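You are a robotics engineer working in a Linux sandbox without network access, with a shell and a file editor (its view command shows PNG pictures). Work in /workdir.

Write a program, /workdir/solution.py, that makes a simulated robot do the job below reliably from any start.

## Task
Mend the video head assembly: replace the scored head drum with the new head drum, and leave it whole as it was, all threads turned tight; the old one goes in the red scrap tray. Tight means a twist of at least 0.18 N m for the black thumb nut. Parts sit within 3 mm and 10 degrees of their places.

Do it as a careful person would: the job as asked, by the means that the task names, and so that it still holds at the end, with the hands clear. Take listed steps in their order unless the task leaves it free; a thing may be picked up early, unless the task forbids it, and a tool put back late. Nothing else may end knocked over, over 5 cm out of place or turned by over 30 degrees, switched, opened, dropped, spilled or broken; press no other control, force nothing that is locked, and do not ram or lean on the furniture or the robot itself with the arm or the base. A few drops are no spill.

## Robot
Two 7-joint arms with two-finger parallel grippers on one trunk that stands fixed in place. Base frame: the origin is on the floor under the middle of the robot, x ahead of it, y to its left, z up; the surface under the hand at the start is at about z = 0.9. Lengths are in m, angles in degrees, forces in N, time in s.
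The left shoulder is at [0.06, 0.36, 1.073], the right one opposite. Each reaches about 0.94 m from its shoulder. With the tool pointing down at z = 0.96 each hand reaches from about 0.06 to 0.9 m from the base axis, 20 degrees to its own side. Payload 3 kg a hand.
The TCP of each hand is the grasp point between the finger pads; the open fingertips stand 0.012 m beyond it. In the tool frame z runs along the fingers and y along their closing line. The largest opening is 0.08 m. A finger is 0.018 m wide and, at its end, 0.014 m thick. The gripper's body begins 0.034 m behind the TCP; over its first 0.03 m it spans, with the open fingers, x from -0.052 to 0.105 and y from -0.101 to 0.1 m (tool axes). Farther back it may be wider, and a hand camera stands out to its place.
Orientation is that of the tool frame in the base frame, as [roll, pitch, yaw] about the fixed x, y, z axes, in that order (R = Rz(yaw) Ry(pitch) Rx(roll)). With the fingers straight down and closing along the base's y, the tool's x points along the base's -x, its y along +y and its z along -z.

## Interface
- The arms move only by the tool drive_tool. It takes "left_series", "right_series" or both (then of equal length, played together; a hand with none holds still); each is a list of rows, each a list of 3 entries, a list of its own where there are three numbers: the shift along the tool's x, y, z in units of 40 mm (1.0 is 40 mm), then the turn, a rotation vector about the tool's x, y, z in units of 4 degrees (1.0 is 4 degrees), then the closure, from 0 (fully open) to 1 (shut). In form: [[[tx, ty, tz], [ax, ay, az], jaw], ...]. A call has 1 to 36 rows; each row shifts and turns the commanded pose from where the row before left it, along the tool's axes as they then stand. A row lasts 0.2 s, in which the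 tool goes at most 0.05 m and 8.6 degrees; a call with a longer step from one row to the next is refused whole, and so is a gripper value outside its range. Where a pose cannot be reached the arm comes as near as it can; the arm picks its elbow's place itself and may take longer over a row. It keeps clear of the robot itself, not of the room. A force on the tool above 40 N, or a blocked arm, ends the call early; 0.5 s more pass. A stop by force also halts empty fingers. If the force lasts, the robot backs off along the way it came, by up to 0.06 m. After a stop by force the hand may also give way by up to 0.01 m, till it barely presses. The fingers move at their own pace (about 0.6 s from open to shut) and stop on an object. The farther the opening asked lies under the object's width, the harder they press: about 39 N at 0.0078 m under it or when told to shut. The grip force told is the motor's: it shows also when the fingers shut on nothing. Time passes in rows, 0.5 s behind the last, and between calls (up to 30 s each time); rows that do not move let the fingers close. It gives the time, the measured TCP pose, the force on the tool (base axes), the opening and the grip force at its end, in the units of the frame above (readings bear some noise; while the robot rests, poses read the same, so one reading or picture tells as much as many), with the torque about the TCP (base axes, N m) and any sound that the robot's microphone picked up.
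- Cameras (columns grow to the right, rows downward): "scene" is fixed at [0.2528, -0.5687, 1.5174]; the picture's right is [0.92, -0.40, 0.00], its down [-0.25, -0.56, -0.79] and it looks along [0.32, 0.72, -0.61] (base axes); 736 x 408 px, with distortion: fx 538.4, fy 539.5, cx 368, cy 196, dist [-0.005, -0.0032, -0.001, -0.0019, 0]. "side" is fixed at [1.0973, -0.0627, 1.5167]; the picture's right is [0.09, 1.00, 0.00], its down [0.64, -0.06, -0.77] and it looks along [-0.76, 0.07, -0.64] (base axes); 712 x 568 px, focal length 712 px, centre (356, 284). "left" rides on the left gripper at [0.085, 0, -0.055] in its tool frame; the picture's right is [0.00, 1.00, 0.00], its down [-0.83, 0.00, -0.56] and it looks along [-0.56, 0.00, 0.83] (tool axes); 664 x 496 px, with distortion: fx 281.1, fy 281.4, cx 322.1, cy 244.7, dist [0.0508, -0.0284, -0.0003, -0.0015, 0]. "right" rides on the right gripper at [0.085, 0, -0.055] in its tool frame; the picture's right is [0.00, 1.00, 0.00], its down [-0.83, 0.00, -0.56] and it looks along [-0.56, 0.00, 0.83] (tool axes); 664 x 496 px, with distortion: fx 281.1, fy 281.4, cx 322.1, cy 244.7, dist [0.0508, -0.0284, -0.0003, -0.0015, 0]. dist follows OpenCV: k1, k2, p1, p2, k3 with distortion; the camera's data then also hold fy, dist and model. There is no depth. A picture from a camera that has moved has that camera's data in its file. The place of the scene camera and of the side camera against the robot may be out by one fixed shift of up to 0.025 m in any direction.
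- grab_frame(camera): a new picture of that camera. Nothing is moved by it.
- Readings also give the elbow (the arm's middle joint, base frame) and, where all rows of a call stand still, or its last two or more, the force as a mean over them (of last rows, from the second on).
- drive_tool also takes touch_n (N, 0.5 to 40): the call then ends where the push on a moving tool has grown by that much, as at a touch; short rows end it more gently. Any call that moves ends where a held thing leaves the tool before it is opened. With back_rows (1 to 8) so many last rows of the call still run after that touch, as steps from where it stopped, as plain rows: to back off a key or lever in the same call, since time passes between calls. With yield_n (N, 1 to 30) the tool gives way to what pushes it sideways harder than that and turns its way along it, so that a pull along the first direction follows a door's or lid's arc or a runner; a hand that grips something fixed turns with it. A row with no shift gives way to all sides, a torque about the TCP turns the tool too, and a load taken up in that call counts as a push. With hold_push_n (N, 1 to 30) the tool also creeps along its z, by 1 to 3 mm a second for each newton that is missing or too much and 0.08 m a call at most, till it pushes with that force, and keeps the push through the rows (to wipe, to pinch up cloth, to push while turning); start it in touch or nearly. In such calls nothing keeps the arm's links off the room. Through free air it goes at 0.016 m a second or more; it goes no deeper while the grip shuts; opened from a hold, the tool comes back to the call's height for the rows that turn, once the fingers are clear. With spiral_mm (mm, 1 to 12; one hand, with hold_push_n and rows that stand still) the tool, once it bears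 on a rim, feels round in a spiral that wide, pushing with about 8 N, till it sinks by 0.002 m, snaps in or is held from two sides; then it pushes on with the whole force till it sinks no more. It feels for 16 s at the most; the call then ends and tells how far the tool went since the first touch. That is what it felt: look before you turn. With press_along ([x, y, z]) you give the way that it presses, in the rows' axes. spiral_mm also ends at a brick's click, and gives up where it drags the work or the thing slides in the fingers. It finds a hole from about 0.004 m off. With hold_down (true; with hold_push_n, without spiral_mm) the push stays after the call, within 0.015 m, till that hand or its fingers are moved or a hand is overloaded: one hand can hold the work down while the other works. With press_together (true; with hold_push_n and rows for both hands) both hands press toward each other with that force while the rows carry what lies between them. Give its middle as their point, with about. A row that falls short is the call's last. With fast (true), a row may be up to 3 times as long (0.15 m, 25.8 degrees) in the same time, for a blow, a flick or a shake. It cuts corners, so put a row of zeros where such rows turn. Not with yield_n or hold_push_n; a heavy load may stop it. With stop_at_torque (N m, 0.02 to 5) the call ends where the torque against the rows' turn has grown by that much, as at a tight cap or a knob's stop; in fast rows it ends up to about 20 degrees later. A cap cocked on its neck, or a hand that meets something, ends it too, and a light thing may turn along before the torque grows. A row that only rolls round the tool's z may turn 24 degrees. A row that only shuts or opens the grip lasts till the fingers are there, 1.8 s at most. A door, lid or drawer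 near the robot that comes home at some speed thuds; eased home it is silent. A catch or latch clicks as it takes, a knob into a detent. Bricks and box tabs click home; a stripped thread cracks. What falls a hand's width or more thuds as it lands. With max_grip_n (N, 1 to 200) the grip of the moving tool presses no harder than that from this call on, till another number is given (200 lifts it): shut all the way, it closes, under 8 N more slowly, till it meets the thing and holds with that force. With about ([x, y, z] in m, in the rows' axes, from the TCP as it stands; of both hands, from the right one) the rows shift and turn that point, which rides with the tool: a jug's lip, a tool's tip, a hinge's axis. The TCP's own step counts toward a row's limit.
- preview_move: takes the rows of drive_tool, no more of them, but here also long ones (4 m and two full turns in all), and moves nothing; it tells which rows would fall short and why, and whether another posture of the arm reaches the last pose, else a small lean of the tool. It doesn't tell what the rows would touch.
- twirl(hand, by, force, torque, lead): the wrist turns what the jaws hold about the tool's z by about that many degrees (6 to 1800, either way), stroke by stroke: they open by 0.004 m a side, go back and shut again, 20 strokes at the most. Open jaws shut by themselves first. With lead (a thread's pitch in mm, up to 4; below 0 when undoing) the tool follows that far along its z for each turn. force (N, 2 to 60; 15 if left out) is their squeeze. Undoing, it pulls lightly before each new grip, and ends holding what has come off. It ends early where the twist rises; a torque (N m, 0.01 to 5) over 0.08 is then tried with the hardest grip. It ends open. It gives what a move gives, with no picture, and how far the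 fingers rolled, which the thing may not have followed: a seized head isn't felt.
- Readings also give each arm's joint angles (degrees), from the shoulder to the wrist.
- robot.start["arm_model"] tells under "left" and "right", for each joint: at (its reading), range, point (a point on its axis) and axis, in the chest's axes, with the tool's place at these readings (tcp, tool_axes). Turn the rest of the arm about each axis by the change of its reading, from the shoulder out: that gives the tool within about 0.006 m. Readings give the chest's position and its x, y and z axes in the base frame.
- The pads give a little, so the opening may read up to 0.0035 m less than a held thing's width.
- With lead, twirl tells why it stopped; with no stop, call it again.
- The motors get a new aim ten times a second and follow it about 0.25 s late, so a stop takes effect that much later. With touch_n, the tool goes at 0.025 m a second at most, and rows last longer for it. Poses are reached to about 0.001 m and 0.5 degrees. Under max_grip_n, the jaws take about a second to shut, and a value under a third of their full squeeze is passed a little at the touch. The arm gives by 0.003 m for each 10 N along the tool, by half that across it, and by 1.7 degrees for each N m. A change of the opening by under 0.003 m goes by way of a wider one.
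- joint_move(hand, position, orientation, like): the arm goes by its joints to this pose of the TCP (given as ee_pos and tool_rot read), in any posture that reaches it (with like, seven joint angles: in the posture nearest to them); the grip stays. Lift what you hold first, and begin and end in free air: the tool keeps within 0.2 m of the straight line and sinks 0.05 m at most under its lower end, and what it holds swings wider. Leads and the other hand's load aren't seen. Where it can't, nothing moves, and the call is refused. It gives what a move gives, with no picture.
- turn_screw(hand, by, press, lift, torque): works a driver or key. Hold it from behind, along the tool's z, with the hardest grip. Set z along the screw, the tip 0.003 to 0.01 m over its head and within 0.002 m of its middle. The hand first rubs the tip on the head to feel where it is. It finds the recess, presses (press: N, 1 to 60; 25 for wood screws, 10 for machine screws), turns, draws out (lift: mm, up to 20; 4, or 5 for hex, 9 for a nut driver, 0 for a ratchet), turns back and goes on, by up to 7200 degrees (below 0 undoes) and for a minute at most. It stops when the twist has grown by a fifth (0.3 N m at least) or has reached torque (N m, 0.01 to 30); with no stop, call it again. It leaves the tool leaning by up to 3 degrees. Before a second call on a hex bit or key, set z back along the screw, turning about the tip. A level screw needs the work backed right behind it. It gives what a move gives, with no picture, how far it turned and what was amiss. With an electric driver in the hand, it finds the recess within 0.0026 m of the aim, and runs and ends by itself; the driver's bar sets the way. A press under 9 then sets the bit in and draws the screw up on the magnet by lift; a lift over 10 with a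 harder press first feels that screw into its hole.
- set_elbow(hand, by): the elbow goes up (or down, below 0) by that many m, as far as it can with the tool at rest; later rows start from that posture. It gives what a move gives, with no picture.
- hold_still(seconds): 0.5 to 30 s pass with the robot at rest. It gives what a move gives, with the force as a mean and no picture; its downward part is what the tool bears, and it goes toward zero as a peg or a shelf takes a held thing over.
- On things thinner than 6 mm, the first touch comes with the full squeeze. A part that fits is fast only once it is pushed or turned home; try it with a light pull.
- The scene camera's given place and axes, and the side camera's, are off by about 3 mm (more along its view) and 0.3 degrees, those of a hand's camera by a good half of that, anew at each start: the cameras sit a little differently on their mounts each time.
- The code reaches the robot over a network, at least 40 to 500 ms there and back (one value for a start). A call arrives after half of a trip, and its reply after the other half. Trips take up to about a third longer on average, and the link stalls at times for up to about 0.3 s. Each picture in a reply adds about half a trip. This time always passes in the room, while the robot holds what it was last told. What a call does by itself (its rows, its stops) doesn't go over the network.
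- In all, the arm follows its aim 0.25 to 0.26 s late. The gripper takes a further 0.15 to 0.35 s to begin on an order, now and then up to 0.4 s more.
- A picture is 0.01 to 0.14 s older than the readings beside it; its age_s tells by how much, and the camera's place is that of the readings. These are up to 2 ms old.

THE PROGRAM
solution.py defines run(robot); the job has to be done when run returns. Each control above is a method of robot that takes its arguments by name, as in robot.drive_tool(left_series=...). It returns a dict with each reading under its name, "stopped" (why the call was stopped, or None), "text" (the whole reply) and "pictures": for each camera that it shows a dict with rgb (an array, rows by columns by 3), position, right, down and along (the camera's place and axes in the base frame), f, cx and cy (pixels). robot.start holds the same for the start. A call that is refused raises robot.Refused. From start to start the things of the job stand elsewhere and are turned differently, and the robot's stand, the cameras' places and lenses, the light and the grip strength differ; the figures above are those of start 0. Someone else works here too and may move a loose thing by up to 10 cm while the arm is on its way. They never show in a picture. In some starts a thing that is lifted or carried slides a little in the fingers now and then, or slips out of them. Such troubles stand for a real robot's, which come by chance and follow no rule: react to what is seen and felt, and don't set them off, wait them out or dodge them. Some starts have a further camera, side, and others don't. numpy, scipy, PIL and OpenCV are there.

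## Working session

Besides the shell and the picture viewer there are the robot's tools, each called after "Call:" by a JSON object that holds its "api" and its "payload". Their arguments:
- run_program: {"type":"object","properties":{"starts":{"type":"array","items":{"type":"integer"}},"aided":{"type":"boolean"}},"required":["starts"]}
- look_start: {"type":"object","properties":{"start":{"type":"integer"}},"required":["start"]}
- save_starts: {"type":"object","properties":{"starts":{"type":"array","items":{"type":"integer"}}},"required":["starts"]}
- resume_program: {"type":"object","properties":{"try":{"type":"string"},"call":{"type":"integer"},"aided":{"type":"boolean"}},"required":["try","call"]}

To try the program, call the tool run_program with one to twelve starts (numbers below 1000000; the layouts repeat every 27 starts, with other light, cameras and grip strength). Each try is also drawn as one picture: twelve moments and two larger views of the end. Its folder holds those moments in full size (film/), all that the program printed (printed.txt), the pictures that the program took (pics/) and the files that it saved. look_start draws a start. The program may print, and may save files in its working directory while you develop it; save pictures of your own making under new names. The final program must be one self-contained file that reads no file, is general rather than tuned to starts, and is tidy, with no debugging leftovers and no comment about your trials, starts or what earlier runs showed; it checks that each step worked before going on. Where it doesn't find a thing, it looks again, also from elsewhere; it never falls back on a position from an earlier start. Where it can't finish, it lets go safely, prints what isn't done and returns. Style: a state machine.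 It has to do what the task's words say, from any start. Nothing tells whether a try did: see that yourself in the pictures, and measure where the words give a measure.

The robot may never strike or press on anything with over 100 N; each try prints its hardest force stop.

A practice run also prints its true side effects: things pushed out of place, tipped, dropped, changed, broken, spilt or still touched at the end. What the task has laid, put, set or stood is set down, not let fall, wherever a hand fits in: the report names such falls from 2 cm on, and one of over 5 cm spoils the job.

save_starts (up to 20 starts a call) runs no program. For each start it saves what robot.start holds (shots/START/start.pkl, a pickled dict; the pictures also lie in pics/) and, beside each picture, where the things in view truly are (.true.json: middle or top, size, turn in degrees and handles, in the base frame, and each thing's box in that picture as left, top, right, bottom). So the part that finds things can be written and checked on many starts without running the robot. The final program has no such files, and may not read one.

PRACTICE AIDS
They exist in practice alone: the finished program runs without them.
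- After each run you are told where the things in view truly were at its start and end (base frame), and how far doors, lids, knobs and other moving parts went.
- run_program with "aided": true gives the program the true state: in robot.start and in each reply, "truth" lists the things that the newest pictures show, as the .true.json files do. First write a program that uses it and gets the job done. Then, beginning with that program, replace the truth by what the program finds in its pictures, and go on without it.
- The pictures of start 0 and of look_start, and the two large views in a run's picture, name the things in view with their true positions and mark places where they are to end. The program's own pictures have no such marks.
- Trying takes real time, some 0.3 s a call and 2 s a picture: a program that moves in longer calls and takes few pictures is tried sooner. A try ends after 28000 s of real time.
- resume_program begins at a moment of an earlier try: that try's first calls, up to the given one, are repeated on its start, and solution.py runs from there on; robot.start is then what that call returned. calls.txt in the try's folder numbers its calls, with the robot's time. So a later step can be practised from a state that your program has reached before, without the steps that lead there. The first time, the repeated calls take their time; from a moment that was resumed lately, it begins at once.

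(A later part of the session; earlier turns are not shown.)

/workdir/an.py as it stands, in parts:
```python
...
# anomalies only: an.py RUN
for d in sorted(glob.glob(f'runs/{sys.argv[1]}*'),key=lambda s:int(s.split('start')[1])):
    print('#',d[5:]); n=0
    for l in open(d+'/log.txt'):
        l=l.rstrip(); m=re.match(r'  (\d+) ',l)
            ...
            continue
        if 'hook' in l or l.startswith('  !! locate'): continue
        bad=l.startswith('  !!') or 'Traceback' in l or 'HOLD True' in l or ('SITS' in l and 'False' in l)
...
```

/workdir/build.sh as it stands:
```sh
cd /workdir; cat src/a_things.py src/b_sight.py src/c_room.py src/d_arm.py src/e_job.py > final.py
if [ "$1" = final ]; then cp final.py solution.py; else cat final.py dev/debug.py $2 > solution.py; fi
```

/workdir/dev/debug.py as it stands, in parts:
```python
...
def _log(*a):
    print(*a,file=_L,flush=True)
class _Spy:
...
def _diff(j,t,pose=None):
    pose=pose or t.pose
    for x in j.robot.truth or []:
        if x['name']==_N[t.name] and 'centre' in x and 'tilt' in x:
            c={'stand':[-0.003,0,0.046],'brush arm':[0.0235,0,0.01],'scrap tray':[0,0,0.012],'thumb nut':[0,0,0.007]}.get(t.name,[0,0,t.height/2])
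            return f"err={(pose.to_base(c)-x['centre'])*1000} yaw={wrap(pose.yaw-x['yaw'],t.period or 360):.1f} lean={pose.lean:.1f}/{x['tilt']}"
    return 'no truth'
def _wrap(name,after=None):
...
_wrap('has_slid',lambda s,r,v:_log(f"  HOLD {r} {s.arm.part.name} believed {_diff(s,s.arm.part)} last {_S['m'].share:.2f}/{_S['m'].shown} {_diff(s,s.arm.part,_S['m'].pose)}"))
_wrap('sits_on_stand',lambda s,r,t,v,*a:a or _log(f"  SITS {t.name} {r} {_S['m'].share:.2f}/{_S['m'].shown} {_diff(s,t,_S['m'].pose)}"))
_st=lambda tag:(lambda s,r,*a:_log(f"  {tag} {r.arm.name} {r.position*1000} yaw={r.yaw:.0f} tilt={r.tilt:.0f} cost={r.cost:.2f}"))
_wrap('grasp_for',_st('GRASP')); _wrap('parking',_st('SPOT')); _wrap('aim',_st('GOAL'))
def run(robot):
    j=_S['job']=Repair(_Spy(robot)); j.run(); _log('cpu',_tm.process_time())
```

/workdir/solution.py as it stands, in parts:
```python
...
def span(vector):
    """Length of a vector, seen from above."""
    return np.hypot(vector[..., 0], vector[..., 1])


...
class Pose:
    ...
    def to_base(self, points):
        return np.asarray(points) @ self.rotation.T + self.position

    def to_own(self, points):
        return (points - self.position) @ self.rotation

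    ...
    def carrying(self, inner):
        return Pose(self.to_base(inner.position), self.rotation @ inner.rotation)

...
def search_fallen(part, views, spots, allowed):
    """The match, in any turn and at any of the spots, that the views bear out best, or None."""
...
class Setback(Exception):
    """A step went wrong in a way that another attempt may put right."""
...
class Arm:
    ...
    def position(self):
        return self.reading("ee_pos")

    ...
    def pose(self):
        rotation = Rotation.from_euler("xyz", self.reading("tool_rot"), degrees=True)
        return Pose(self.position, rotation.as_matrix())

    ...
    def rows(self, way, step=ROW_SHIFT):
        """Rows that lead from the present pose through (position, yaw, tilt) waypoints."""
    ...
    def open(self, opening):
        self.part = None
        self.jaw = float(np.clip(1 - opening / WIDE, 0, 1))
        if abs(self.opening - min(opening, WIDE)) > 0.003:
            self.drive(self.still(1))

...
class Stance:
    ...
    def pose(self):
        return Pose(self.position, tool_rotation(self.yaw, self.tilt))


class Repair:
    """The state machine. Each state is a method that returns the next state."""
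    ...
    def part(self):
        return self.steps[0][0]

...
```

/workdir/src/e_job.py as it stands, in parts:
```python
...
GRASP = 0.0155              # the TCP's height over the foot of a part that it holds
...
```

```bash
cd /workdir && python3 - <<'EOF'
s=open('dev/debug.py').read()
s=s.replace("_wrap('sits_on_stand',lambda s,r,t,v,*a:a or _log","_wrap('trace',lambda s,r,t,*a:_log(f\"  TRACE {r} {t.name} {t.place} askew={t.askew} {_diff(s,t)} at={s.stand.pose.to_own(t.pose.to_base(t.middle))*1000}\"))\n_sf=search_fallen\ndef search_fallen(p,*a):\n    m=_sf(p,*a); _log('  FALLEN',m and f\"{m.share:.2f}/{m.shown} {_diff(_S['job'],p,m.pose)}\"); return m\n_wrap('sits_on_stand',lambda s,r,t,v,*a:a or _log")
s=s.replace("def run(robot):\n    j=_S['job']=Repair(_Spy(robot)); j.run()","def run(robot):\n    j=_S['job']=Repair(_Spy(robot)); j.run()")
open('dev/debug.py','w').write(s)
EOF
cat > dev/x_drop2.py <<'EOF'

# practice only: the fingers are opened on the way, to exercise the recovery
_travel=Repair.travel; _I=dict(n={},rng=None)
def _dropping(j,stance,hover=0.0):
    arm=stance.arm; part=arm.part
    if _I['rng'] is None: _I['rng']=np.random.default_rng(int(abs(j.robot.start['left_ee_pos'][0])*1e6)+1)
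    rng=_I['rng']
    if not part or part.askew or _I['n'].get(part.name,0)>=1 or sum(_I['n'].values())>=4 or rng.random()>(0.7 if part is not j.flywheel and part is not j.old else 0.3): return _travel(j,stance,hover)
    drive=arm.drive
    def cut(rows,**o):
        p=arm.position.copy(); R=arm.pose.rotation; ps=[]
        for r in rows:
            p=p+R@np.array(r[0])*0.04; R=R@Rotation.from_rotvec(np.array(r[1])*4,degrees=True).as_matrix(); ps.append(p)
        ps=np.array(ps); d=span(ps-j.stand.pose.position); ok=np.flatnonzero((d>0.025)&(d<0.11))
        if not len(ok) or not arm.part or span(ps[-1]-ps[0])<0.04: return drive(rows,**o)
        k=max(rng.choice(ok)-2,0); jaw=1-(part.width+0.02)/0.08
        out=[[r[0],r[1],jaw if i>=k else 1.0] for i,r in enumerate(rows[:k+5])]
        arm.part=None; arm.jaw=jaw; drive(out,**o); _I['n'][part.name]=1
        part.pose=arm.pose.carrying(arm.hold); part.place='lost'
        raise Setback(f'INJECTED drop of the {part.name}')
    arm.drive=cut
    try: return _travel(j,stance,hover)
    finally: del arm.drive
Repair.travel=_dropping
EOF
sh build.sh debug dev/x_drop2.py; python3 -c "import ast;ast.parse(open('solution.py').read())"; OMP_NUM_THREADS=1 python3 dev/t3.py 2>&1 | cut -c1-150 | head -30
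```

```text
1 survey 11.4 edge 0.5800000000000003
   stand [ 1.3 -2.7] 0.3
   tray [ 2.2 -1.9] -1.8
   new [ 2.8 -2.8] 1.0
   brush arm    left yaw -103 tilt 0 cost 1.54 -> bench [668.  240.  915.5] yaw -103 cost 0.49  0.3s
   thumb nut    left yaw -93 tilt 0 cost 0.94 -> bench [732.  320.  916.5] yaw -93 cost 0.64  0.4s
   flywheel     left yaw -93 tilt 0 cost 0.86 -> bench [668.  400.  916.5] yaw -93 cost 0.93  0.5s
   scored drum  left yaw -93 tilt 0 cost 0.48 -> tray [705.2 -60.9 919.5] yaw -133 cost 0.00  0.2s
   new drum     left yaw 25 tilt 0 cost 0.30 -> stand [766.3 108.3 965.5] yaw -63 cost 0.48  0.2s
   flywheel     left yaw 57 tilt 0 cost 0.06 -> stand [766.3 108.3 981.5] yaw 57 cost 0.94  0.7s
   thumb nut    left yaw 57 tilt 0 cost 0.00 -> stand [766.3 108.3 993.5] yaw 47 cost 0.96  0.3s
   brush arm    left yaw -103 tilt 0 cost 0.32 -> stand [777.7 159.  996.5] yaw -103 cost 0.54  0.1s
4 survey 11.2 edge 0.6200000000000003
   stand [-4.5  0.5] 0.5
   tray [-0.7  2.5] 0.0
   new [-4.9  0.5] 4.3
   brush arm    left yaw -84 tilt 0 cost 1.46 -> bench [796.  224.  915.5] yaw -84 cost 0.52  0.4s
   thumb nut    left yaw -94 tilt 0 cost 1.00 -> bench [700.  240.  916.5] yaw -94 cost 0.55  0.4s
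   flywheel     left yaw -64 tilt 0 cost 0.92 -> bench [764.  320.  916.5] yaw -64 cost 0.79  0.5s
   scored drum  left yaw -64 tilt 0 cost 0.54 -> bench [668.  -80.  916.5] yaw -64 cost 1.79  0.5s
   scored drum  right yaw 116 tilt 0 cost 1.00 -> tray [ 787.3 -105.5  919.5] yaw 129 cost 0.00  0.3s
   new drum     left yaw -194 tilt -20 cost 3.93 -> bench [716.  432.  916.5] yaw -164 cost 1.29  0.5s
   new drum     left yaw -124 tilt 0 cost 0.14 -> stand [739.5  60.5 965.5] yaw -104 cost 0.52  0.2s
   flywheel     left yaw -124 tilt 0 cost 0.00 -> stand [739.5  60.5 981.5] yaw -124 cost 0.96  0.8s
   thumb nut    left yaw -124 tilt 0 cost 0.00 -> stand [739.5  60.5 993.5] yaw -124 cost 1.00  0.3s
   brush arm    left yaw -84 tilt 0 cost 0.08 -> stand [733.6 112.1 996.5] yaw -84 cost 0.46  0.1s
6 survey 10.3 edge 0.5760000000000003
   stand [-2.  -0.7] 0.1
   tray [-0.3 -1.5] 0.0
   new [-2.1  1.3] 3.6
```

Call:
{"api": "run_program", "payload": {"starts": [27,28,32,38,39,40,41,42,43,44,45,46], "aided": true}}

```text
start 27: the program ran to its end; ended at 1287 s after 470 calls; force stops 0; side effects: none; picture: runs/022_start27/film.png
truly, at the start (base frame, m): video head stand middle [0.6, -0.017, 0.946], turned -115.0 degrees; new head drum middle [0.555, 0.146, 0.908], turned -53.0 degrees; brass flywheel disc middle [0.599, -0.02, 0.972], turned -115.0 degrees; black thumb nut middle [0.599, -0.02, 0.985], turned -115.0 degrees; orange brush arm middle [0.611, 0.006, 0.991], turned -115.0 degrees; scored head drum middle [0.599, -0.02, 0.958], turned -115.0 degrees; red scrap tray top [0.657, -0.21, 0.904], turned -96.0 degrees; red scrap tray middle [0.657, -0.21, 0.912], turned -96.0 degrees; lens cloth middle [0.623, -0.372, 0.9];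 cleaning sponge middle [0.83, -0.3, 0.914], turned -90.0 degrees; polarising filter middle [0.82, -0.18, 0.903], turned 0.0 degrees; lens cap middle [0.85, -0.07, 0.984], turned 0.0 degrees; rechargeable cell middle [0.813, 0.19, 0.93], turned -90.0 degrees
truly, at the end (base frame, m): video head stand middle [0.6, -0.017, 0.946], turned -115.0 degrees; new head drum middle [0.599, -0.02, 0.958], turned -114.0 degrees; brass flywheel disc middle [0.599, -0.02, 0.972], turned 123.0 degrees; black thumb nut middle [0.599, -0.02, 0.985], turned 41.0 degrees; orange brush arm middle [0.674, -0.078, 0.91], turned -99.0 degrees; scored head drum middle [0.657, -0.21, 0.912], turned -51.0 degrees; red scrap tray top [0.657, -0.21, 0.904], turned -96.0 degrees; lens cloth middle [0.623, -0.372, 0.9]; red scrap tray middle [0.657, -0.21, 0.912], turned -96.0 degrees; tape drawer middle [0.679, -0.4, 0.775], slid to 0.0 (shut 0.0, open 0.36); camera battery middle [0.82, 0.45, 0.936], turned -90.0 degrees; camera battery middle [0.82, 0.38, 0.936], turned -90.0 degrees
truly, parts that move: cell tester test key slides from 0 (shut) to 2 (open) mm: -0 at the start, -0 to -0 on the way, -0 at the end; media drawer slides from 0 (shut) to 360 (open) mm: 0 at the start, 0 to 0 on the way, 0 at the end; tape drawer slides from 0 (shut) to 360 (open) mm: 0 at the start, 0 to 0 on the way, 0 at the end; parcel scale tare button slides from 0 (shut) to 2 (open) mm: -0 at the start, -0 to -0 on the way, -0 at the end
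Trying again: INJECTED drop of the brush arm
Trying again: INJECTED drop of the thumb nut
Trying again: the thumb nut lay askew and needs another look
Trying again: the thumb nut lay askew and needs another look
Trying again: the thumb nut lay askew and needs another look
Trying again: the fingers did not close on the thumb nut
Trying again: INJECTED drop of the scored drum
Trying again: the scored drum lay askew and needs another look
Trying again: INJECTED drop of the flywheel
Trying again: the flywheel lay askew and needs another look
Trying again: the flywheel does not go down to its seat
The thumb nut bears 0.35 N m.
Trying again: the left hand met something on its way down
Trying again: the left hand met something on its way down
Trying again: the left hand met something on its way down
Trying again: the right hand met something on its way down
Trying again: the left hand met something on its way down
Trying again: the right hand met something on its way down
Trying again: the right hand met something on its way down
Trying again: the left hand met something on its way down
Trying again: the left hand met something on its way down
Trying again: the left hand met something on its way down
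Trying again: the right hand met something on its way down
Trying again: the left hand met something on its way down
Trying again: the right hand met something on its way down
Trying again: the right hand met something on its way down
Not done: brush arm to the stand

start 28: the program ran to its end; ended at 1150 s after 363 calls; force stops 0; side effects: none; picture: runs/022_start28/film.png
truly, at the start (base frame, m): video head stand middle [0.766, 0.114, 0.946], turned -103.0 degrees; new head drum middle [0.807, 0.243, 0.908], turned -16.0 degrees; brass flywheel disc middle [0.765, 0.111, 0.972], turned -103.0 degrees; black thumb nut middle [0.765, 0.111, 0.985], turned -103.0 degrees; orange brush arm middle [0.772, 0.139, 0.991], turned -103.0 degrees; scored head drum middle [0.765, 0.111, 0.958], turned -103.0 degrees; red scrap tray top [0.703, -0.059, 0.904], turned -86.0 degrees; red scrap tray middle [0.703, -0.059, 0.912], turned -86.0 degrees; lens cloth middle [0.723, -0.272, 0.9]
truly, at the end (base frame, m): video head stand middle [0.766, 0.114, 0.946], turned -103.0 degrees; new head drum middle [0.765, 0.111, 0.958], turned -103.0 degrees; brass flywheel disc middle [0.765, 0.111, 0.972], turned -100.0 degrees; black thumb nut middle [0.765, 0.111, 0.985], turned -126.0 degrees; orange brush arm middle [0.772, 0.138, 0.991], turned -102.0 degrees; scored head drum middle [0.705, -0.061, 0.912], turned -102.0 degrees; red scrap tray top [0.703, -0.059, 0.904], turned -86.0 degrees; lens cloth middle [0.723, -0.272, 0.9]
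truly, parts that move: cell tester test key slides from 0 (shut) to 2 (open) mm: -0 at the start, -0 to -0 on the way, -0 at the end; media drawer slides from 0 (shut) to 360 (open) mm: 0 at the start, 0 to 0 on the way, 0 at the end; tape drawer slides from 0 (shut) to 360 (open) mm: 0 at the start, 0 to 0 on the way, 0 at the end; parcel scale tare button slides from 0 (shut) to 2 (open) mm: -0 at the start, -0 to -0 on the way, -0 at the end
Trying again: INJECTED drop of the brush arm
Trying again: the brush arm lay askew and needs another look
Trying again: the brush arm lay askew and needs another look
Trying again: the brush arm lay askew and needs another look
Trying again: the brush arm lay askew and needs another look
Trying again: the brush arm lay askew and needs another look
Trying again: INJECTED drop of the thumb nut
Trying again: INJECTED drop of the new drum
The thumb nut bears 0.29 N m.
Trying again: the brush arm is not where it was
Done: the new drum is in, the nut is tight and the scored drum lies in the tray.

start 32: the program ran to its end; ended at 988 s after 327 calls; force stops 0; side effects: none; picture: runs/022_start32/film.png
truly, at the start (base frame, m): video head stand middle [0.679, 0.196, 0.946], turned -94.0 degrees; new head drum middle [0.671, -0.009, 0.908], turned 36.0 degrees; brass flywheel disc middle [0.679, 0.193, 0.972], turned -94.0 degrees; black thumb nut middle [0.679, 0.193, 0.985], turned -94.0 degrees; orange brush arm middle [0.681, 0.221, 0.991], turned -94.0 degrees; scored head drum middle [0.679, 0.193, 0.958], turned -94.0 degrees; red scrap tray top [0.79, -0.059, 0.904], turned 70.0 degrees; red scrap tray middle [0.79, -0.059, 0.912], turned 70.0 degrees; lens cloth middle [0.723, -0.272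, 0.9]; lens cap middle [0.95, 0.03, 0.984], turned 0.0 degrees
truly, at the end (base frame, m): video head stand middle [0.677, 0.193, 0.946], turned -92.0 degrees; new head drum middle [0.677, 0.19, 0.958], turned -92.0 degrees; brass flywheel disc middle [0.677, 0.19, 0.972], turned -64.0 degrees; black thumb nut middle [0.677, 0.19, 0.985], turned -105.0 degrees; orange brush arm middle [0.678, 0.219, 0.991], turned -92.0 degrees; scored head drum middle [0.79, -0.061, 0.912], turned 145.0 degrees; red scrap tray top [0.79, -0.059, 0.904], turned 70.0 degrees; lens cloth middle [0.723, -0.272, 0.9]
truly, parts that move: cell tester test key slides from 0 (shut) to 2 (open) mm: -0 at the start, -0 to -0 on the way, -0 at the end; media drawer slides from 0 (shut) to 360 (open) mm: 0 at the start, 0 to 0 on the way, 0 at the end; tape drawer slides from 0 (shut) to 360 (open) mm: 0 at the start, 0 to 0 on the way, 0 at the end; parcel scale tare button slides from 0 (shut) to 2 (open) mm: -0 at the start, -0 to -0 on the way, -0 at the end
Trying again: INJECTED drop of the brush arm
Trying again: the brush arm does not come to rest there
Trying again: the brush arm lay askew and needs another look
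Trying again: the brush arm lay askew and needs another look
Trying again: the brush arm lay askew and needs another look
Trying again: INJECTED drop of the flywheel
Trying again: the flywheel lay askew and needs another look
Trying again: the scored drum needs another grasp
The thumb nut bears 0.27 N m.
Done: the new drum is in, the nut is tight and the scored drum lies in the tray.

start 38: the program ran to its end; ended at 1337 s after 498 calls; force stops 0; side effects: none; picture: runs/022_start38/film.png
truly, at the start (base frame, m): video head stand middle [0.741, 0.029, 0.946], turned -91.0 degrees; new head drum middle [0.65, 0.165, 0.908], turned -130.0 degrees; brass flywheel disc middle [0.741, 0.026, 0.972], turned -91.0 degrees; black thumb nut middle [0.741, 0.026, 0.985], turned -91.0 degrees; orange brush arm middle [0.742, 0.054, 0.991], turned -91.0 degrees; scored head drum middle [0.741, 0.026, 0.958], turned -91.0 degrees; red scrap tray top [0.723, -0.15, 0.904], turned -107.0 degrees; red scrap tray middle [0.723, -0.15, 0.912], turned -107.0 degrees; lens cloth middle [0.673, -0.322, 0.9]; polarising filter middle [0.87, -0.13, 0.903], turned 0.0 degrees; lens cap middle [0.9, -0.02, 0.984], turned 0.0 degrees; cleaning sponge middle [0.88, -0.25, 0.914], turned -90.0 degrees
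truly, at the end (base frame, m): video head stand middle [0.741, 0.029, 0.946], turned -91.0 degrees; new head drum middle [0.741, 0.026, 0.958], turned -91.0 degrees; brass flywheel disc middle [0.741, 0.026, 0.972], turned -99.0 degrees; black thumb nut middle [0.674, 0.104, 0.913], turned -54.0 degrees; orange brush arm middle [0.603, -0.071, 0.91], turned -91.0 degrees; scored head drum middle [0.725, -0.149, 0.912], turned -52.0 degrees; red scrap tray top [0.723, -0.15, 0.904], turned -107.0 degrees; lens cloth middle [0.673, -0.322, 0.9]
truly, parts that move: cell tester test key slides from 0 (shut) to 2 (open) mm: -0 at the start, -0 to -0 on the way, -0 at the end; media drawer slides from 0 (shut) to 360 (open) mm: 0 at the start, 0 to 0 on the way, 0 at the end; label printer print key slides from 0 (shut) to 2 (open) mm: -0 at the start, -0 to -0 on the way, -0 at the end
Trying again: the thumb nut slipped out of the fingers
Trying again: the thumb nut lay askew and needs another look
Trying again: the thumb nut lay askew and needs another look
Trying again: INJECTED drop of the new drum
Trying again: INJECTED drop of the thumb nut
Trying again: the thumb nut lay askew and needs another look
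Trying again: the thumb nut slipped out of the fingers
Trying again: the thumb nut lay askew and needs another look
Trying again: the thumb nut lay askew and needs another look
Trying again: the thumb nut slipped out of the fingers
Trying again: the left hand met something on its way down
Trying again: the right hand met something on its way down
Trying again: the left hand met something on its way down
Trying again: the right hand met something on its way down
Trying again: the left hand met something on its way down
Trying again: the right hand met something on its way down
Trying again: the left hand met something on its way down
Trying again: the right hand met something on its way down
Not done: thumb nut to the stand, brush arm to the stand

start 39: the program ran to its end; ended at 761 s after 316 calls; force stops 0; side effects: none; picture: runs/022_start39/film.png
truly, at the start (base frame, m): video head stand middle [0.674, 0.109, 0.946], turned -85.0 degrees; new head drum middle [0.687, -0.026, 0.908], turned -23.0 degrees; brass flywheel disc middle [0.674, 0.106, 0.972], turned -85.0 degrees; black thumb nut middle [0.674, 0.106, 0.985], turned -85.0 degrees; orange brush arm middle [0.671, 0.135, 0.991], turned -85.0 degrees; scored head drum middle [0.674, 0.106, 0.958], turned -85.0 degrees; red scrap tray top [0.791, -0.147, 0.904], turned -100.0 degrees; rechargeable cell middle [0.913, 0.29, 0.93], turned -90.0 degrees; rechargeable cell middle [0.913, 0.24, 0.93], turned -90.0 degrees; lens cloth middle [0.723, -0.322, 0.9]; rechargeable cell middle [0.913, 0.34, 0.93], turned -90.0 degrees; red scrap tray middle [0.791, -0.147, 0.912], turned -100.0 degrees; rechargeable cell middle [0.947, 0.29, 0.93], turned -90.0 degrees; cell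 block middle [0.93, 0.29, 0.912], turned -90.0 degrees; cell tester test key middle [0.917, 0.14, 0.921], slid to -0.0 (shut 0.0, open 0.002); rechargeable cell middle [0.947, 0.34, 0.93], turned -90.0 degrees
truly, at the end (base frame, m): video head stand middle [0.673, 0.11, 0.946], turned -84.0 degrees; new head drum middle [0.687, -0.026, 0.908], turned -23.0 degrees; brass flywheel disc middle [0.674, 0.107, 0.972], turned -84.0 degrees; black thumb nut middle [0.674, 0.107, 0.985], turned -84.0 degrees; orange brush arm middle [0.699, 0.322, 0.933], turned 120.0 degrees; scored head drum middle [0.674, 0.107, 0.958], turned -84.0 degrees; red scrap tray top [0.791, -0.147, 0.904], turned -100.0 degrees; lens cloth middle [0.723, -0.322, 0.9]
truly, parts that move: cell tester test key slides from 0 (shut) to 2 (open) mm: -0 at the start, -0 to -0 on the way, -0 at the end; media drawer slides from 0 (shut) to 360 (open) mm: 0 at the start, 0 to 0 on the way, 0 at the end
Trying again: INJECTED drop of the brush arm
Trying again: the brush arm lay askew and needs another look
Trying again: the brush arm lay askew and needs another look
Trying again: the brush arm lay askew and needs another look
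Trying again: the brush arm lay askew and needs another look
Trying again: the brush arm lay askew and needs another look
Trying again: the brush arm lay askew and needs another look
Trying again: the brush arm lay askew and needs another look
Trying again: the brush arm lay askew and needs another look
Trying again: the brush arm lay askew and needs another look
Trying again: the brush arm lay askew and needs another look
Trying again: the brush arm slipped out of the fingers
Trying again: the brush arm lay askew and needs another look
Trying again: the brush arm lay askew and needs another look
Not done: brush arm to the bench, thumb nut to the bench, flywheel to the bench, scored drum to the tray, new drum to the stand, flywheel to the stand, thumb nut to the stand, brush arm to the stand

start 40: the program ran to its end; ended at 547 s after 142 calls; force stops 0; side effects: vd nut on the floor; picture: runs/022_start40/film.png
truly, at the start (base frame, m): video head stand middle [0.59, 0.081, 0.946], turned -81.0 degrees; new head drum middle [0.713, 0.225, 0.908], turned -96.0 degrees; brass flywheel disc middle [0.591, 0.078, 0.972], turned -81.0 degrees; black thumb nut middle [0.591, 0.078, 0.985], turned -81.0 degrees; orange brush arm middle [0.587, 0.106, 0.991], turned -81.0 degrees; scored head drum middle [0.591, 0.078, 0.958], turned -81.0 degrees; red scrap tray top [0.654, -0.107, 0.904], turned -26.0 degrees; red scrap tray middle [0.654, -0.107, 0.912], turned -26.0 degrees; lens cloth middle [0.623, -0.322, 0.9]
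truly, at the end (base frame, m): video head stand middle [0.59, 0.081, 0.946], turned -81.0 degrees; new head drum middle [0.713, 0.225, 0.908], turned -96.0 degrees; brass flywheel disc middle [0.591, 0.078, 0.972], turned -81.0 degrees; black thumb nut middle [1.258, 1.381, 0.007], turned 86.0 degrees; orange brush arm middle [0.67, 0.394, 0.91], turned -40.0 degrees; scored head drum middle [0.591, 0.078, 0.958], turned -81.0 degrees; red scrap tray top [0.654, -0.107, 0.904], turned -26.0 degrees; lens cloth middle [0.623, -0.322, 0.9]; tape drawer middle [0.679, -0.35, 0.775], slid to 0.0 (shut 0.0, open 0.36); camera battery middle [0.82, 0.5, 0.936], turned -90.0 degrees; camera battery middle [0.82, 0.43, 0.936], turned -90.0 degrees; rechargeable cell middle [0.813, 0.34, 0.93], turned -90.0 degrees
truly, parts that move: cell tester test key slides from 0 (shut) to 2 (open) mm: -0 at the start, -0 to -0 on the way, -0 at the end; media drawer slides from 0 (shut) to 360 (open) mm: 0 at the start, 0 to 0 on the way, 0 at the end; battery charger power switch turns from -7 (shut) to 7 (open) degrees: -7 at the start, -7 to -7 on the way, -7 at the end; cell charger refresh key slides from 0 (shut) to 2 (open) mm: -0 at the start, -0 to -0 on the way, -0 at the end; cell charger power switch turns from -7 (shut) to 7 (open) degrees: -7 at the start, -7 to -7 on the way, -7 at the end; label printer print key slides from 0 (shut) to 2 (open) mm: -0 at the start, -0 to -0 on the way, -0 at the end; tape drawer slides from 0 (shut) to 360 (open) mm: 0 at the start, 0 to 0 on the way, 0 at the end
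Trying again: INJECTED drop of the brush arm
Trying again: the brush arm lay askew and needs another look
Trying again: the brush arm does not come to rest there
Trying again: the brush arm lay askew and needs another look
Trying again: INJECTED drop of the thumb nut
Stopping: the thumb nut is out of reach
Not done: thumb nut to the bench, flywheel to the bench, scored drum to the tray, new drum to the stand, flywheel to the stand, thumb nut to the stand, brush arm to the stand

start 41: the program ran to its end; ended at 1185 s after 400 calls; force stops 0; side effects: none; picture: runs/022_start41/film.png
truly, at the start (base frame, m): video head stand middle [0.734, -0.098, 0.946], turned -87.0 degrees; new head drum middle [0.785, 0.076, 0.908], turned -122.0 degrees; brass flywheel disc middle [0.734, -0.101, 0.972], turned -87.0 degrees; black thumb nut middle [0.734, -0.101, 0.985], turned -87.0 degrees; orange brush arm middle [0.732, -0.072, 0.991], turned -87.0 degrees; scored head drum middle [0.734, -0.101, 0.958], turned -87.0 degrees; red scrap tray top [0.758, -0.259, 0.904], turned -83.0 degrees; lens cloth middle [0.723, -0.422, 0.9]; red scrap tray middle [0.758, -0.259, 0.912], turned -83.0 degrees
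truly, at the end (base frame, m): video head stand middle [0.733, -0.098, 0.946], turned -87.0 degrees; new head drum middle [0.734, -0.101, 0.958], turned -87.0 degrees; brass flywheel disc middle [0.733, -0.101, 0.972], turned -90.0 degrees; black thumb nut middle [0.734, -0.101, 0.985], turned -172.0 degrees; orange brush arm middle [0.732, -0.072, 0.991], turned -87.0 degrees; scored head drum middle [0.76, -0.263, 0.912], turned -51.0 degrees; red scrap tray top [0.759, -0.261, 0.904], turned -81.0 degrees; lens cloth middle [0.723, -0.422, 0.9]; red scrap tray middle [0.759, -0.261, 0.912], turned -81.0 degrees
truly, parts that move: media drawer slides from 0 (shut) to 360 (open) mm: 0 at the start, 0 to 0 on the way, 0 at the end; cell tester test key slides from 0 (shut) to 2 (open) mm: -0 at the start, -0 to -0 on the way, -0 at the end; tape drawer slides from 0 (shut) to 360 (open) mm: 0 at the start, 0 to 0 on the way, 0 at the end; parcel scale tare button slides from 0 (shut) to 2 (open) mm: -0 at the start, -0 to -0 on the way, -0 at the end; soldering station temperature knob turns from -120 (shut) to 120 (open) degrees: -120 at the start, -120 to -120 on the way, -120 at the end; soldering station power switch turns from -7 (shut) to 7 (open) degrees: -7 at the start, -7 to -7 on the way, -7 at the end
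Trying again: INJECTED drop of the brush arm
Trying again: the brush arm lay askew and needs another look
Trying again: INJECTED drop of the thumb nut
Trying again: the thumb nut lay askew and needs another look
Trying again: the thumb nut lay askew and needs another look
Trying again: the scored drum slipped out of the fingers
Trying again: INJECTED drop of the scored drum
Trying again: the scored drum lay askew and needs another look
Trying again: the new drum has moved
Trying again: the new drum needs another grasp
Trying again: INJECTED drop of the new drum
Trying again: the new drum lay askew and needs another look
The thumb nut bears 0.28 N m.
Done: the new drum is in, the nut is tight and the scored drum lies in the tray.

start 42: the program ran to its end; ended at 500 s after 135 calls; force stops 0; side effects: vd arm on the floor; picture: runs/022_start42/film.png
truly, at the start (base frame, m): video head stand middle [0.754, 0.045, 0.946], turned -78.0 degrees; new head drum middle [0.782, 0.201, 0.908], turned 120.0 degrees; brass flywheel disc middle [0.754, 0.042, 0.972], turned -78.0 degrees; black thumb nut middle [0.754, 0.042, 0.985], turned -78.0 degrees; orange brush arm middle [0.749, 0.07, 0.991], turned -78.0 degrees; scored head drum middle [0.754, 0.042, 0.958], turned -78.0 degrees; red scrap tray top [0.742, -0.122, 0.904], turned -58.0 degrees; red scrap tray middle [0.742, -0.122, 0.912], turned -58.0 degrees; lens cloth middle [0.723, -0.322, 0.9]; rechargeable cell middle [0.913, 0.34, 0.93], turned -90.0 degrees; rechargeable cell middle [0.913, 0.29, 0.93], turned -90.0 degrees; rechargeable cell middle [0.913, 0.24, 0.93], turned -90.0 degrees; camera battery middle [0.92, 0.43, 0.936], turned -90.0 degrees; cleaning sponge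 middle [0.93, -0.25, 0.914], turned -90.0 degrees; polarising filter middle [0.92, -0.13, 0.903], turned 0.0 degrees
truly, at the end (base frame, m): video head stand middle [0.754, 0.045, 0.946], turned -78.0 degrees; new head drum middle [0.782, 0.201, 0.908], turned 120.0 degrees; brass flywheel disc middle [0.754, 0.042, 0.972], turned -78.0 degrees; black thumb nut middle [0.754, 0.042, 0.985], turned -78.0 degrees; orange brush arm middle [0.222, 0.097, 0.033], turned -153.0 degrees; scored head drum middle [0.754, 0.042, 0.958], turned -78.0 degrees; red scrap tray top [0.742, -0.122, 0.904], turned -58.0 degrees; lens cloth middle [0.723, -0.322, 0.9]
truly, parts that move: cell tester test key slides from 0 (shut) to 2 (open) mm: -0 at the start, -0 to -0 on the way, -0 at the end; media drawer slides from 0 (shut) to 360 (open) mm: 0 at the start, 0 to 0 on the way, 0 at the end
Trying again: INJECTED drop of the brush arm
Trying again: the left hand met something on its way down
Trying again: the left hand met something on its way down
Stopping: the brush arm is out of reach
Not done: brush arm to the bench, thumb nut to the bench, flywheel to the bench, scored drum to the tray, new drum to the stand, flywheel to the stand, thumb nut to the stand, brush arm to the stand

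start 43: the program ran to its end; ended at 1082 s after 376 calls; force stops 0; side effects: none; picture: runs/022_start43/film.png
truly, at the start (base frame, m): video head stand middle [0.591, 0.023, 0.946], turned -103.0 degrees; new head drum middle [0.741, -0.006, 0.908], turned -169.0 degrees; brass flywheel disc middle [0.59, 0.02, 0.972], turned -103.0 degrees; black thumb nut middle [0.59, 0.02, 0.985], turned -103.0 degrees; orange brush arm middle [0.597, 0.048, 0.991], turned -103.0 degrees; scored head drum middle [0.59, 0.02, 0.958], turned -103.0 degrees; red scrap tray top [0.695, -0.135, 0.904], turned -98.0 degrees; red scrap tray middle [0.695, -0.135, 0.912], turned -98.0 degrees; lens cloth middle [0.623, -0.322, 0.9]; rechargeable cell middle [0.813, 0.24, 0.93], turned -90.0 degrees; rechargeable cell middle [0.813, 0.29, 0.93], turned -90.0 degrees; rechargeable cell middle [0.813, 0.34, 0.93], turned -90.0 degrees
truly, at the end (base frame, m): video head stand middle [0.591, 0.023, 0.946], turned -103.0 degrees; new head drum middle [0.59, 0.02, 0.958], turned -101.0 degrees; brass flywheel disc middle [0.59, 0.02, 0.972], turned 154.0 degrees; black thumb nut middle [0.59, 0.02, 0.985], turned -71.0 degrees; orange brush arm middle [0.596, 0.048, 0.991], turned -103.0 degrees; scored head drum middle [0.694, -0.137, 0.912], turned -73.0 degrees; red scrap tray top [0.695, -0.135, 0.904], turned -98.0 degrees; lens cloth middle [0.623, -0.322, 0.9]; tape drawer middle [0.679, -0.35, 0.775], slid to 0.0 (shut 0.0, open 0.36); camera battery middle [0.82, 0.5, 0.936], turned -90.0 degrees; camera battery middle [0.82, 0.43, 0.936], turned -90.0 degrees; rechargeable cell middle [0.813, 0.34, 0.93], turned -90.0 degrees
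truly, parts that move: cell tester test key slides from 0 (shut) to 2 (open) mm: -0 at the start, -0 to -0 on the way, -0 at the end; media drawer slides from 0 (shut) to 360 (open) mm: 0 at the start, 0 to 0 on the way, 0 at the end; parcel scale tare button slides from 0 (shut) to 2 (open) mm: -0 at the start, -0 to -0 on the way, -0 at the end; label printer power switch turns from -7 (shut) to 7 (open) degrees: -7 at the start, -7 to -7 on the way, -7 at the end; tape drawer slides from 0 (shut) to 360 (open) mm: 0 at the start, 0 to 0 on the way, 0 at the end
Trying again: INJECTED drop of the thumb nut
Trying again: the thumb nut lay askew and needs another look
Trying again: the thumb nut lay askew and needs another look
Trying again: the thumb nut lay askew and needs another look
Trying again: INJECTED drop of the new drum
Trying again: INJECTED drop of the flywheel
Trying again: the flywheel is not where it was
Trying again: the flywheel is not where it was
Trying again: the flywheel needs another grasp
Trying again: the left hand met something on its way down
Trying again: the left hand met something on its way down
The thumb nut bears 0.31 N m.
Trying again: the brush arm has moved
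Done: the new drum is in, the nut is tight and the scored drum lies in the tray.

start 44: the program ran to its end; ended at 204 s after 143 calls; force stops 0; side effects: vd arm is still touched; picture: runs/022_start44/film.png
truly, at the start (base frame, m): video head stand middle [0.75, -0.036, 0.946], turned -102.0 degrees; new head drum middle [0.723, 0.133, 0.908], turned 171.0 degrees; brass flywheel disc middle [0.749, -0.039, 0.972], turned -102.0 degrees; black thumb nut middle [0.749, -0.039, 0.985], turned -102.0 degrees; orange brush arm middle [0.755, -0.011, 0.991], turned -102.0 degrees; scored head drum middle [0.749, -0.039, 0.958], turned -102.0 degrees; red scrap tray top [0.658, -0.213, 0.904], turned -99.0 degrees; rechargeable cell middle [0.863, 0.24, 0.93], turned -90.0 degrees; rechargeable cell middle [0.863, 0.19, 0.93], turned -90.0 degrees; rechargeable cell middle [0.863, 0.29, 0.93], turned -90.0 degrees; rechargeable cell middle [0.897, 0.24, 0.93], turned -90.0 degrees; red scrap tray middle [0.658, -0.213, 0.912], turned -99.0 degrees; cell block middle [0.88, 0.24, 0.912], turned -90.0 degrees; rechargeable cell middle [0.897, 0.29, 0.93], turned -90.0 degrees; camera battery middle [0.87, 0.38, 0.936], turned -90.0 degrees; cell tester test key middle [0.867, 0.09, 0.921], slid to -0.0 (shut 0.0, open 0.002)
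truly, at the end (base frame, m): video head stand middle [0.75, -0.036, 0.946], turned -102.0 degrees; new head drum middle [0.723, 0.133, 0.908], turned 171.0 degrees; brass flywheel disc middle [0.749, -0.039, 0.972], turned -102.0 degrees; black thumb nut middle [0.749, -0.039, 0.985], turned -102.0 degrees; orange brush arm middle [0.65, 0.077, 0.979], turned -16.0 degrees; scored head drum middle [0.749, -0.039, 0.958], turned -102.0 degrees; red scrap tray top [0.658, -0.213, 0.904], turned -99.0 degrees; cell tester test key middle [0.867, 0.09, 0.921], slid to -0.0 (shut 0.0, open 0.002); rechargeable cell middle [0.863, 0.19, 0.93], turned -90.0 degrees; media drawer middle [0.729, 0.23, 0.775], slid to 0.0 (shut 0.0, open 0.36); cell tester middle [0.9, 0.09, 0.918], turned -90.0 degrees; rechargeable cell middle [0.863, 0.24, 0.93], turned -90.0 degrees; cell block middle [0.88, 0.24, 0.912], turned -90.0 degrees; lens cap middle [0.9, -0.07, 0.984], turned 0.0 degrees; red scrap tray middle [0.658, -0.213, 0.912], turned -99.0 degrees; camera lens middle [0.9, -0.07, 0.937], turned 0.0 degrees
truly, parts that move: cell tester test key slides from 0 (shut) to 2 (open) mm: -0 at the start, -0 to -0 on the way, -0 at the end; media drawer slides from 0 (shut) to 360 (open) mm: 0 at the start, 0 to 0 on the way, 0 at the end
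Trying again: INJECTED drop of the brush arm
Trying again: the left hand does not get to its place
Trying again: the left hand does not get to its place
Trying again: the left hand does not get to its place
Trying again: the left hand does not get to its place
Trying again: the left hand does not get to its place
Trying again: the left hand does not get to its place
Trying again: the left hand does not get to its place
Trying again: the left hand does not get to its place
Trying again: the left hand does not get to its place
Trying again: the left hand does not get to its place
Trying again: the left hand does not get to its place
Trying again: the left hand does not get to its place
Trying again: the left hand does not get to its place
While withdrawing: the left hand does not get to its place
While withdrawing: the left hand does not get to its place
While withdrawing: the left hand does not get to its place
Not done: brush arm to the bench, thumb nut to the bench, flywheel to the bench, scored drum to the tray, new drum to the stand, flywheel to the stand, thumb nut to the stand, brush arm to the stand

start 45: the program ran to its end; ended at 1377 s after 556 calls; force stops 0; side effects: none; picture: runs/022_start45/film.png
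truly, at the start (base frame, m): video head stand middle [0.647, -0.02, 0.946], turned -74.0 degrees; new head drum middle [0.79, 0.127, 0.908], turned -15.0 degrees; brass flywheel disc middle [0.648, -0.023, 0.972], turned -74.0 degrees; black thumb nut middle [0.648, -0.023, 0.985], turned -74.0 degrees; orange brush arm middle [0.64, 0.004, 0.991], turned -74.0 degrees; scored head drum middle [0.648, -0.023, 0.958], turned -74.0 degrees; red scrap tray top [0.788, -0.043, 0.904], turned -175.0 degrees; lens cloth middle [0.673, -0.372, 0.9]; red scrap tray middle [0.788, -0.043, 0.912], turned -175.0 degrees; cleaning sponge middle [0.88, -0.3, 0.914], turned -90.0 degrees; polarising filter middle [0.87, -0.18, 0.903], turned 0.0 degrees; lens cap middle [0.9, -0.07, 0.984], turned 0.0 degrees; camera lens middle [0.9, -0.07, 0.937], turned 0.0 degrees
truly, at the end (base frame, m): video head stand middle [0.646, -0.02, 0.946], turned -74.0 degrees; new head drum middle [0.647, -0.023, 0.958], turned -73.0 degrees; brass flywheel disc middle [0.647, -0.024, 0.972], turned 118.0 degrees; black thumb nut middle [0.647, -0.023, 0.985], turned 15.0 degrees; orange brush arm middle [0.617, 0.151, 0.91], turned 98.0 degrees; scored head drum middle [0.788, -0.044, 0.912], turned -40.0 degrees; red scrap tray top [0.788, -0.043, 0.904], turned -175.0 degrees; lens cloth middle [0.673, -0.372, 0.9]
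truly, parts that move: cell tester test key slides from 0 (shut) to 2 (open) mm: -0 at the start, -0 to -0 on the way, -0 at the end; media drawer slides from 0 (shut) to 360 (open) mm: 0 at the start, 0 to 0 on the way, 0 at the end; tape drawer slides from 0 (shut) to 360 (open) mm: 0 at the start, 0 to 0 on the way, 0 at the end; label printer power switch turns from -7 (shut) to 7 (open) degrees: -7 at the start, -7 to -7 on the way, -7 at the end; parcel scale tare button slides from 0 (shut) to 2 (open) mm: -0 at the start, -0 to -0 on the way, -0 at the end
Trying again: INJECTED drop of the brush arm
Trying again: the brush arm lay askew and needs another look
Trying again: the brush arm lay askew and needs another look
Trying again: the fingers did not close on the brush arm
Trying again: the brush arm lay askew and needs another look
Trying again: INJECTED drop of the flywheel
Trying again: the new drum has turned
Trying again: INJECTED drop of the new drum
Trying again: the new drum lay askew and needs another look
The thumb nut bears 0.28 N m.
Trying again: the brush arm has turned
Trying again: the brush arm needs another grasp
Trying again: the brush arm needs another grasp
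Trying again: the brush arm needs another grasp
Trying again: the brush arm needs another grasp
Trying again: the brush arm needs another grasp
Trying again: the brush arm needs another grasp
Trying again: the brush arm needs another grasp
Trying again: the brush arm needs another grasp
Trying again: the brush arm needs another grasp
Trying again: the brush arm needs another grasp
Trying again: the brush arm needs another grasp
Trying again: the brush arm needs another grasp
Trying again: the brush arm needs another grasp
Not done: brush arm to the stand

start 46: the program ran to its end; ended at 1319 s after 474 calls; force stops 0; side effects: none; picture: runs/022_start46/film.png
truly, at the start (base frame, m): video head stand middle [0.653, -0.065, 0.946], turned -71.0 degrees; new head drum middle [0.72, 0.171, 0.908], turned 103.0 degrees; brass flywheel disc middle [0.654, -0.068, 0.972], turned -71.0 degrees; black thumb nut middle [0.654, -0.068, 0.985], turned -71.0 degrees; orange brush arm middle [0.645, -0.041, 0.991], turned -71.0 degrees; scored head drum middle [0.654, -0.068, 0.958], turned -71.0 degrees; red scrap tray top [0.758, -0.246, 0.904], turned -95.0 degrees; lens cloth middle [0.673, -0.422, 0.9]; red scrap tray middle [0.758, -0.246, 0.912], turned -95.0 degrees; cleaning sponge middle [0.88, -0.35, 0.914], turned -90.0 degrees; polarising filter middle [0.87, -0.23, 0.903], turned 0.0 degrees; lens cap middle [0.9, -0.12, 0.984], turned 0.0 degrees; camera lens middle [0.9, -0.12, 0.937], turned 0.0 degrees; rechargeable cell middle [0.863, 0.19, 0.93], turned -90.0 degrees; rechargeable cell middle [0.863, 0.24, 0.93], turned -90.0 degrees; rechargeable cell middle [0.863, 0.14, 0.93], turned -90.0 degrees
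truly, at the end (base frame, m): video head stand middle [0.653, -0.065, 0.946], turned -71.0 degrees; new head drum middle [0.654, -0.068, 0.958], turned -72.0 degrees; brass flywheel disc middle [0.654, -0.068, 0.972], turned -145.0 degrees; black thumb nut middle [0.654, -0.068, 0.985], turned -61.0 degrees; orange brush arm middle [0.644, -0.041, 0.991], turned -72.0 degrees; scored head drum middle [0.757, -0.246, 0.912], turned -68.0 degrees; red scrap tray top [0.758, -0.246, 0.904], turned -95.0 degrees; lens cloth middle [0.673, -0.422, 0.9]; tape drawer middle [0.729, -0.45, 0.775], slid to 0.0 (shut 0.0, open 0.36); red scrap tray middle [0.758, -0.246, 0.912], turned -95.0 degrees
truly, parts that move: cell tester test key slides from 0 (shut) to 2 (open) mm: -0 at the start, -0 to -0 on the way, -0 at the end; media drawer slides from 0 (shut) to 360 (open) mm: 0 at the start, 0 to 0 on the way, 0 at the end; parcel scale tare button slides from 0 (shut) to 2 (open) mm: -0 at the start, -0 to -0 on the way, -0 at the end; tape drawer slides from 0 (shut) to 360 (open) mm: 0 at the start, 0 to 0 on the way, 0 at the end
Trying again: INJECTED drop of the brush arm
Trying again: the brush arm lay askew and needs another look
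Trying again: the brush arm lay askew and needs another look
Trying again: the brush arm lay askew and needs another look
Trying again: the brush arm lay askew and needs another look
Trying again: the brush arm lay askew and needs another look
Trying again: the brush arm lay askew and needs another look
Trying again: INJECTED drop of the thumb nut
Trying again: the thumb nut lay askew and needs another look
Trying again: the scored drum slipped out of the fingers
Trying again: the thumb nut slipped out of the fingers
Trying again: the thumb nut slipped out of the fingers
Trying again: the thumb nut lay askew and needs another look
Trying again: the thumb nut lay askew and needs another look
Trying again: the thumb nut needs another approach
The thumb nut bears 0.27 N m.
Done: the new drum is in, the nut is tight and the scored drum lies in the tray.
```

```bash
cd /workdir; cat > rec.py <<'EOF'
import sys,re,glob
# recovery lines: rec.py RUN_start [from to]
d=glob.glob(f'runs/{sys.argv[1]}')[0]; lo,hi=(int(sys.argv[2]),int(sys.argv[3])) if len(sys.argv)>2 else (0,9999); n=0; show=False
for l in open(d+'/log.txt'):
    l=l.rstrip(); m=re.match(r'  (\d+) ',l)
    if m: n=int(m[1]); continue
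    if l.startswith('  !!'): show=True
    if l.startswith('== ') and 'confirm' in l: show=False
    if show and lo<=n<=hi and re.match(r'  (TRACE|GRASP|SPOT|!!)',l) and '!! locate' not in l:
        l=re.sub(r'\s+',' ',l).replace('lay askew and needs another look','askew').replace('Setback the ','').replace('brush arm','brush').replace('thumb nut','nut').replace('True ','')
        if 'askew' in l and '!!' in l: continue
        print(n,l[:150])
EOF
python3 rec.py 022_start39; python3 rec.py 022_start28 0 200
```

```text
22  !! park: Setback INJECTED drop of the brush
36  TRACE brush bench askew=err=[-0.2 -0.3 0. ] yaw=-0.5 lean=180.0/180 at=[-130.8 -18.6 9.5]
36  GRASP left [642.4 234.9 919.5] yaw=-60 tilt=30 cost=5.80
44  SPOT left [672.9 295.5 915.7] yaw=-60 tilt=-49 cost=0.61
58  TRACE brush bench askew=err=[-0.9 -0.1 0. ] yaw=-155.4 lean=89.6/90 at=[-194.7 13.7 9.5]
58  GRASP left [671. 297.5 919.5] yaw=-60 tilt=-40 cost=4.91
67  SPOT left [703.8 313.5 922.3] yaw=-60 tilt=-55 cost=0.71
82  TRACE brush bench askew=err=[-0.7 -0.5 -0.5] yaw=174.3 lean=89.3/90 at=[-211.8 44.6 9. ]
82  GRASP left [700.2 317.3 919. ] yaw=-60 tilt=-40 cost=4.92
90  SPOT left [655.5 297.9 921.2] yaw=-60 tilt=-54 cost=0.68
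105  TRACE brush bench askew=err=[ 0.1 -0.7 -0.5] yaw=3.2 lean=89.4/90 at=[-199.9 -4. 9.1]
105  GRASP left [653. 301.1 919.1] yaw=-60 tilt=-40 cost=4.92
115  SPOT left [703.3 314.4 922.3] yaw=-60 tilt=-55 cost=0.69
130  TRACE brush bench askew=err=[-0.4 -0.8 -0.3] yaw=154.5 lean=89.5/90 at=[-212.3 44.9 9.2]
130  GRASP left [700.5 317.9 919.2] yaw=-60 tilt=-40 cost=4.90
136  SPOT left [703.3 314.3 922.3] yaw=-60 tilt=-55 cost=0.69
151  TRACE brush bench askew=err=[-0.7 -1.1 -0.2] yaw=-175.7 lean=89.5/90 at=[-212.1 44.6 9.3]
151  GRASP left [700.2 317.6 919.3] yaw=-60 tilt=-40 cost=4.88
159  SPOT left [703.3 314.1 922.3] yaw=-60 tilt=-55 cost=0.73
174  TRACE brush bench askew=err=[-0.9 -0.5 -0.6] yaw=159.5 lean=89.2/90 at=[-212.8 44.5 8.9]
174  GRASP left [700. 318.4 918.9] yaw=-60 tilt=-40 cost=4.91
181  SPOT left [703.3 314.2 922.3] yaw=-60 tilt=-55 cost=0.71
196  TRACE brush bench askew=err=[-0.2 -0.9 -1. ] yaw=-172.6 lean=89.2/90 at=[-212.3 45. 8.5]
196  GRASP left [700.6 317.9 918.5] yaw=-60 tilt=-40 cost=4.91
202  SPOT left [703.4 314. 922.3] yaw=-60 tilt=-55 cost=0.71
217  TRACE brush bench askew=err=[-0. -0.8 -0.4] yaw=-171.3 lean=89.3/90 at=[-212.5 44.2 9.1]
217  GRASP left [699.8 318. 919.1] yaw=-60 tilt=-40 cost=4.91
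226  SPOT left [703.5 313.9 921.2] yaw=-60 tilt=-54 cost=0.73
241  TRACE brush bench askew=err=[-0.5 -0.3 -0.1] yaw=-157.5 lean=89.4/90 at=[-212.9 44.7 9.4]
241  GRASP left [700.3 318.4 919.4] yaw=-60 tilt=-40 cost=4.92
248  SPOT left [703.6 313.7 922.3] yaw=-60 tilt=-55 cost=0.71
263  TRACE brush bench askew=err=[-0.5 -1.3 -0.1] yaw=-130.7 lean=89.6/90 at=[-211.7 44.6 9.4]
263  GRASP left [700.3 317.3 919.4] yaw=-60 tilt=-40 cost=4.92
272  !! pick_up: brush slipped out of the fingers
279  TRACE brush bench askew=err=[-0.7 -0.8 -0.3] yaw=-179.1 lean=89.4/90 at=[-212.5 42.6 9.2]
279  GRASP left [698.2 317.9 919.2] yaw=-60 tilt=-40 cost=4.94
285  SPOT left [703.4 314.1 921.2] yaw=-60 tilt=-54 cost=0.73
300  TRACE brush bench askew=err=[-0.1 -1.1 -1.1] yaw=166.9 lean=89.0/90 at=[-213.2 45.3 8.4]
300  GRASP left [700.8 318.8 918.4] yaw=-60 tilt=-40 cost=4.88
307  SPOT left [703.5 313.9 922.3] yaw=-60 tilt=-55 cost=0.69
23  !! park: Setback INJECTED drop of the brush
37  TRACE brush bench askew=err=[ 0.5 -0.2 -0.4] yaw=145.6 lean=89.5/90 at=[ -99.8 -101.6 9.1]
37  GRASP left [690. 234.3 919.1] yaw=66 tilt=-40 cost=5.19
45  SPOT left [686.8 262.3 922.3] yaw=66 tilt=-55 cost=0.50
58  TRACE brush bench askew=err=[ 0.6 -0.1 -1. ] yaw=-164.1 lean=89.3/90 at=[-121.1 -111.4 8.5]
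58  GRASP left [685.2 257.2 918.5] yaw=66 tilt=-40 cost=4.97
65  SPOT left [686.9 262.6 922.3] yaw=66 tilt=-55 cost=0.50
78  TRACE brush bench askew=err=[ 0.2 0.1 -1. ] yaw=-158.9 lean=89.4/90 at=[-120. -108.4 8.5]
78  GRASP left [687.4 255.6 918.5] yaw=72 tilt=-40 cost=5.03
85  SPOT left [686.1 262.3 921.3] yaw=72 tilt=-54 cost=0.56
98  TRACE brush bench askew=err=[ 0.8 -0.5 -1.5] yaw=-71.5 lean=89.6/90 at=[-122.9 -111. 8. ]
98  GRASP left [685.5 259. 918. ] yaw=72 tilt=-40 cost=5.23
106  SPOT left [687.9 262.1 922.3] yaw=57 tilt=-55 cost=0.56
119  TRACE brush bench askew=err=[ 0.3 -0.2 -0.1] yaw=-167.5 lean=89.2/90 at=[-122.2 -111. 9.4]
119  GRASP left [681.7 250.2 921.4] yaw=-120 tilt=-50 cost=2.13
126  SPOT left [689.3 265.1 918.9] yaw=-120 tilt=30 cost=0.50
140  TRACE brush bench askew=False err=[-1. -1.2 0. ] yaw=0.2 lean=0.0/0 at=[-125.8 -110.4 10.5]
140  GRASP left [765.2 110.4 993.5] yaw=47 tilt=0 cost=1.09
153  SPOT left [764.1 384. 916.4] yaw=73 tilt=-0 cost=0.88
155  !! park: Setback INJECTED drop of the nut
169  TRACE nut bench askew=False err=[ 0.5 -0.3 0. ] yaw=-154.8 lean=0.0/0 at=[-47.3 -79.3 8.6]
169  GRASP left [765.5 110.2 981.5] yaw=57 tilt=0 cost=1.01
180  SPOT left [764.1 384.2 916.7] yaw=57 tilt=-0 cost=0.82
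188  GRASP left [766. 110.4 965.5] yaw=47 tilt=0 cost=0.54
```

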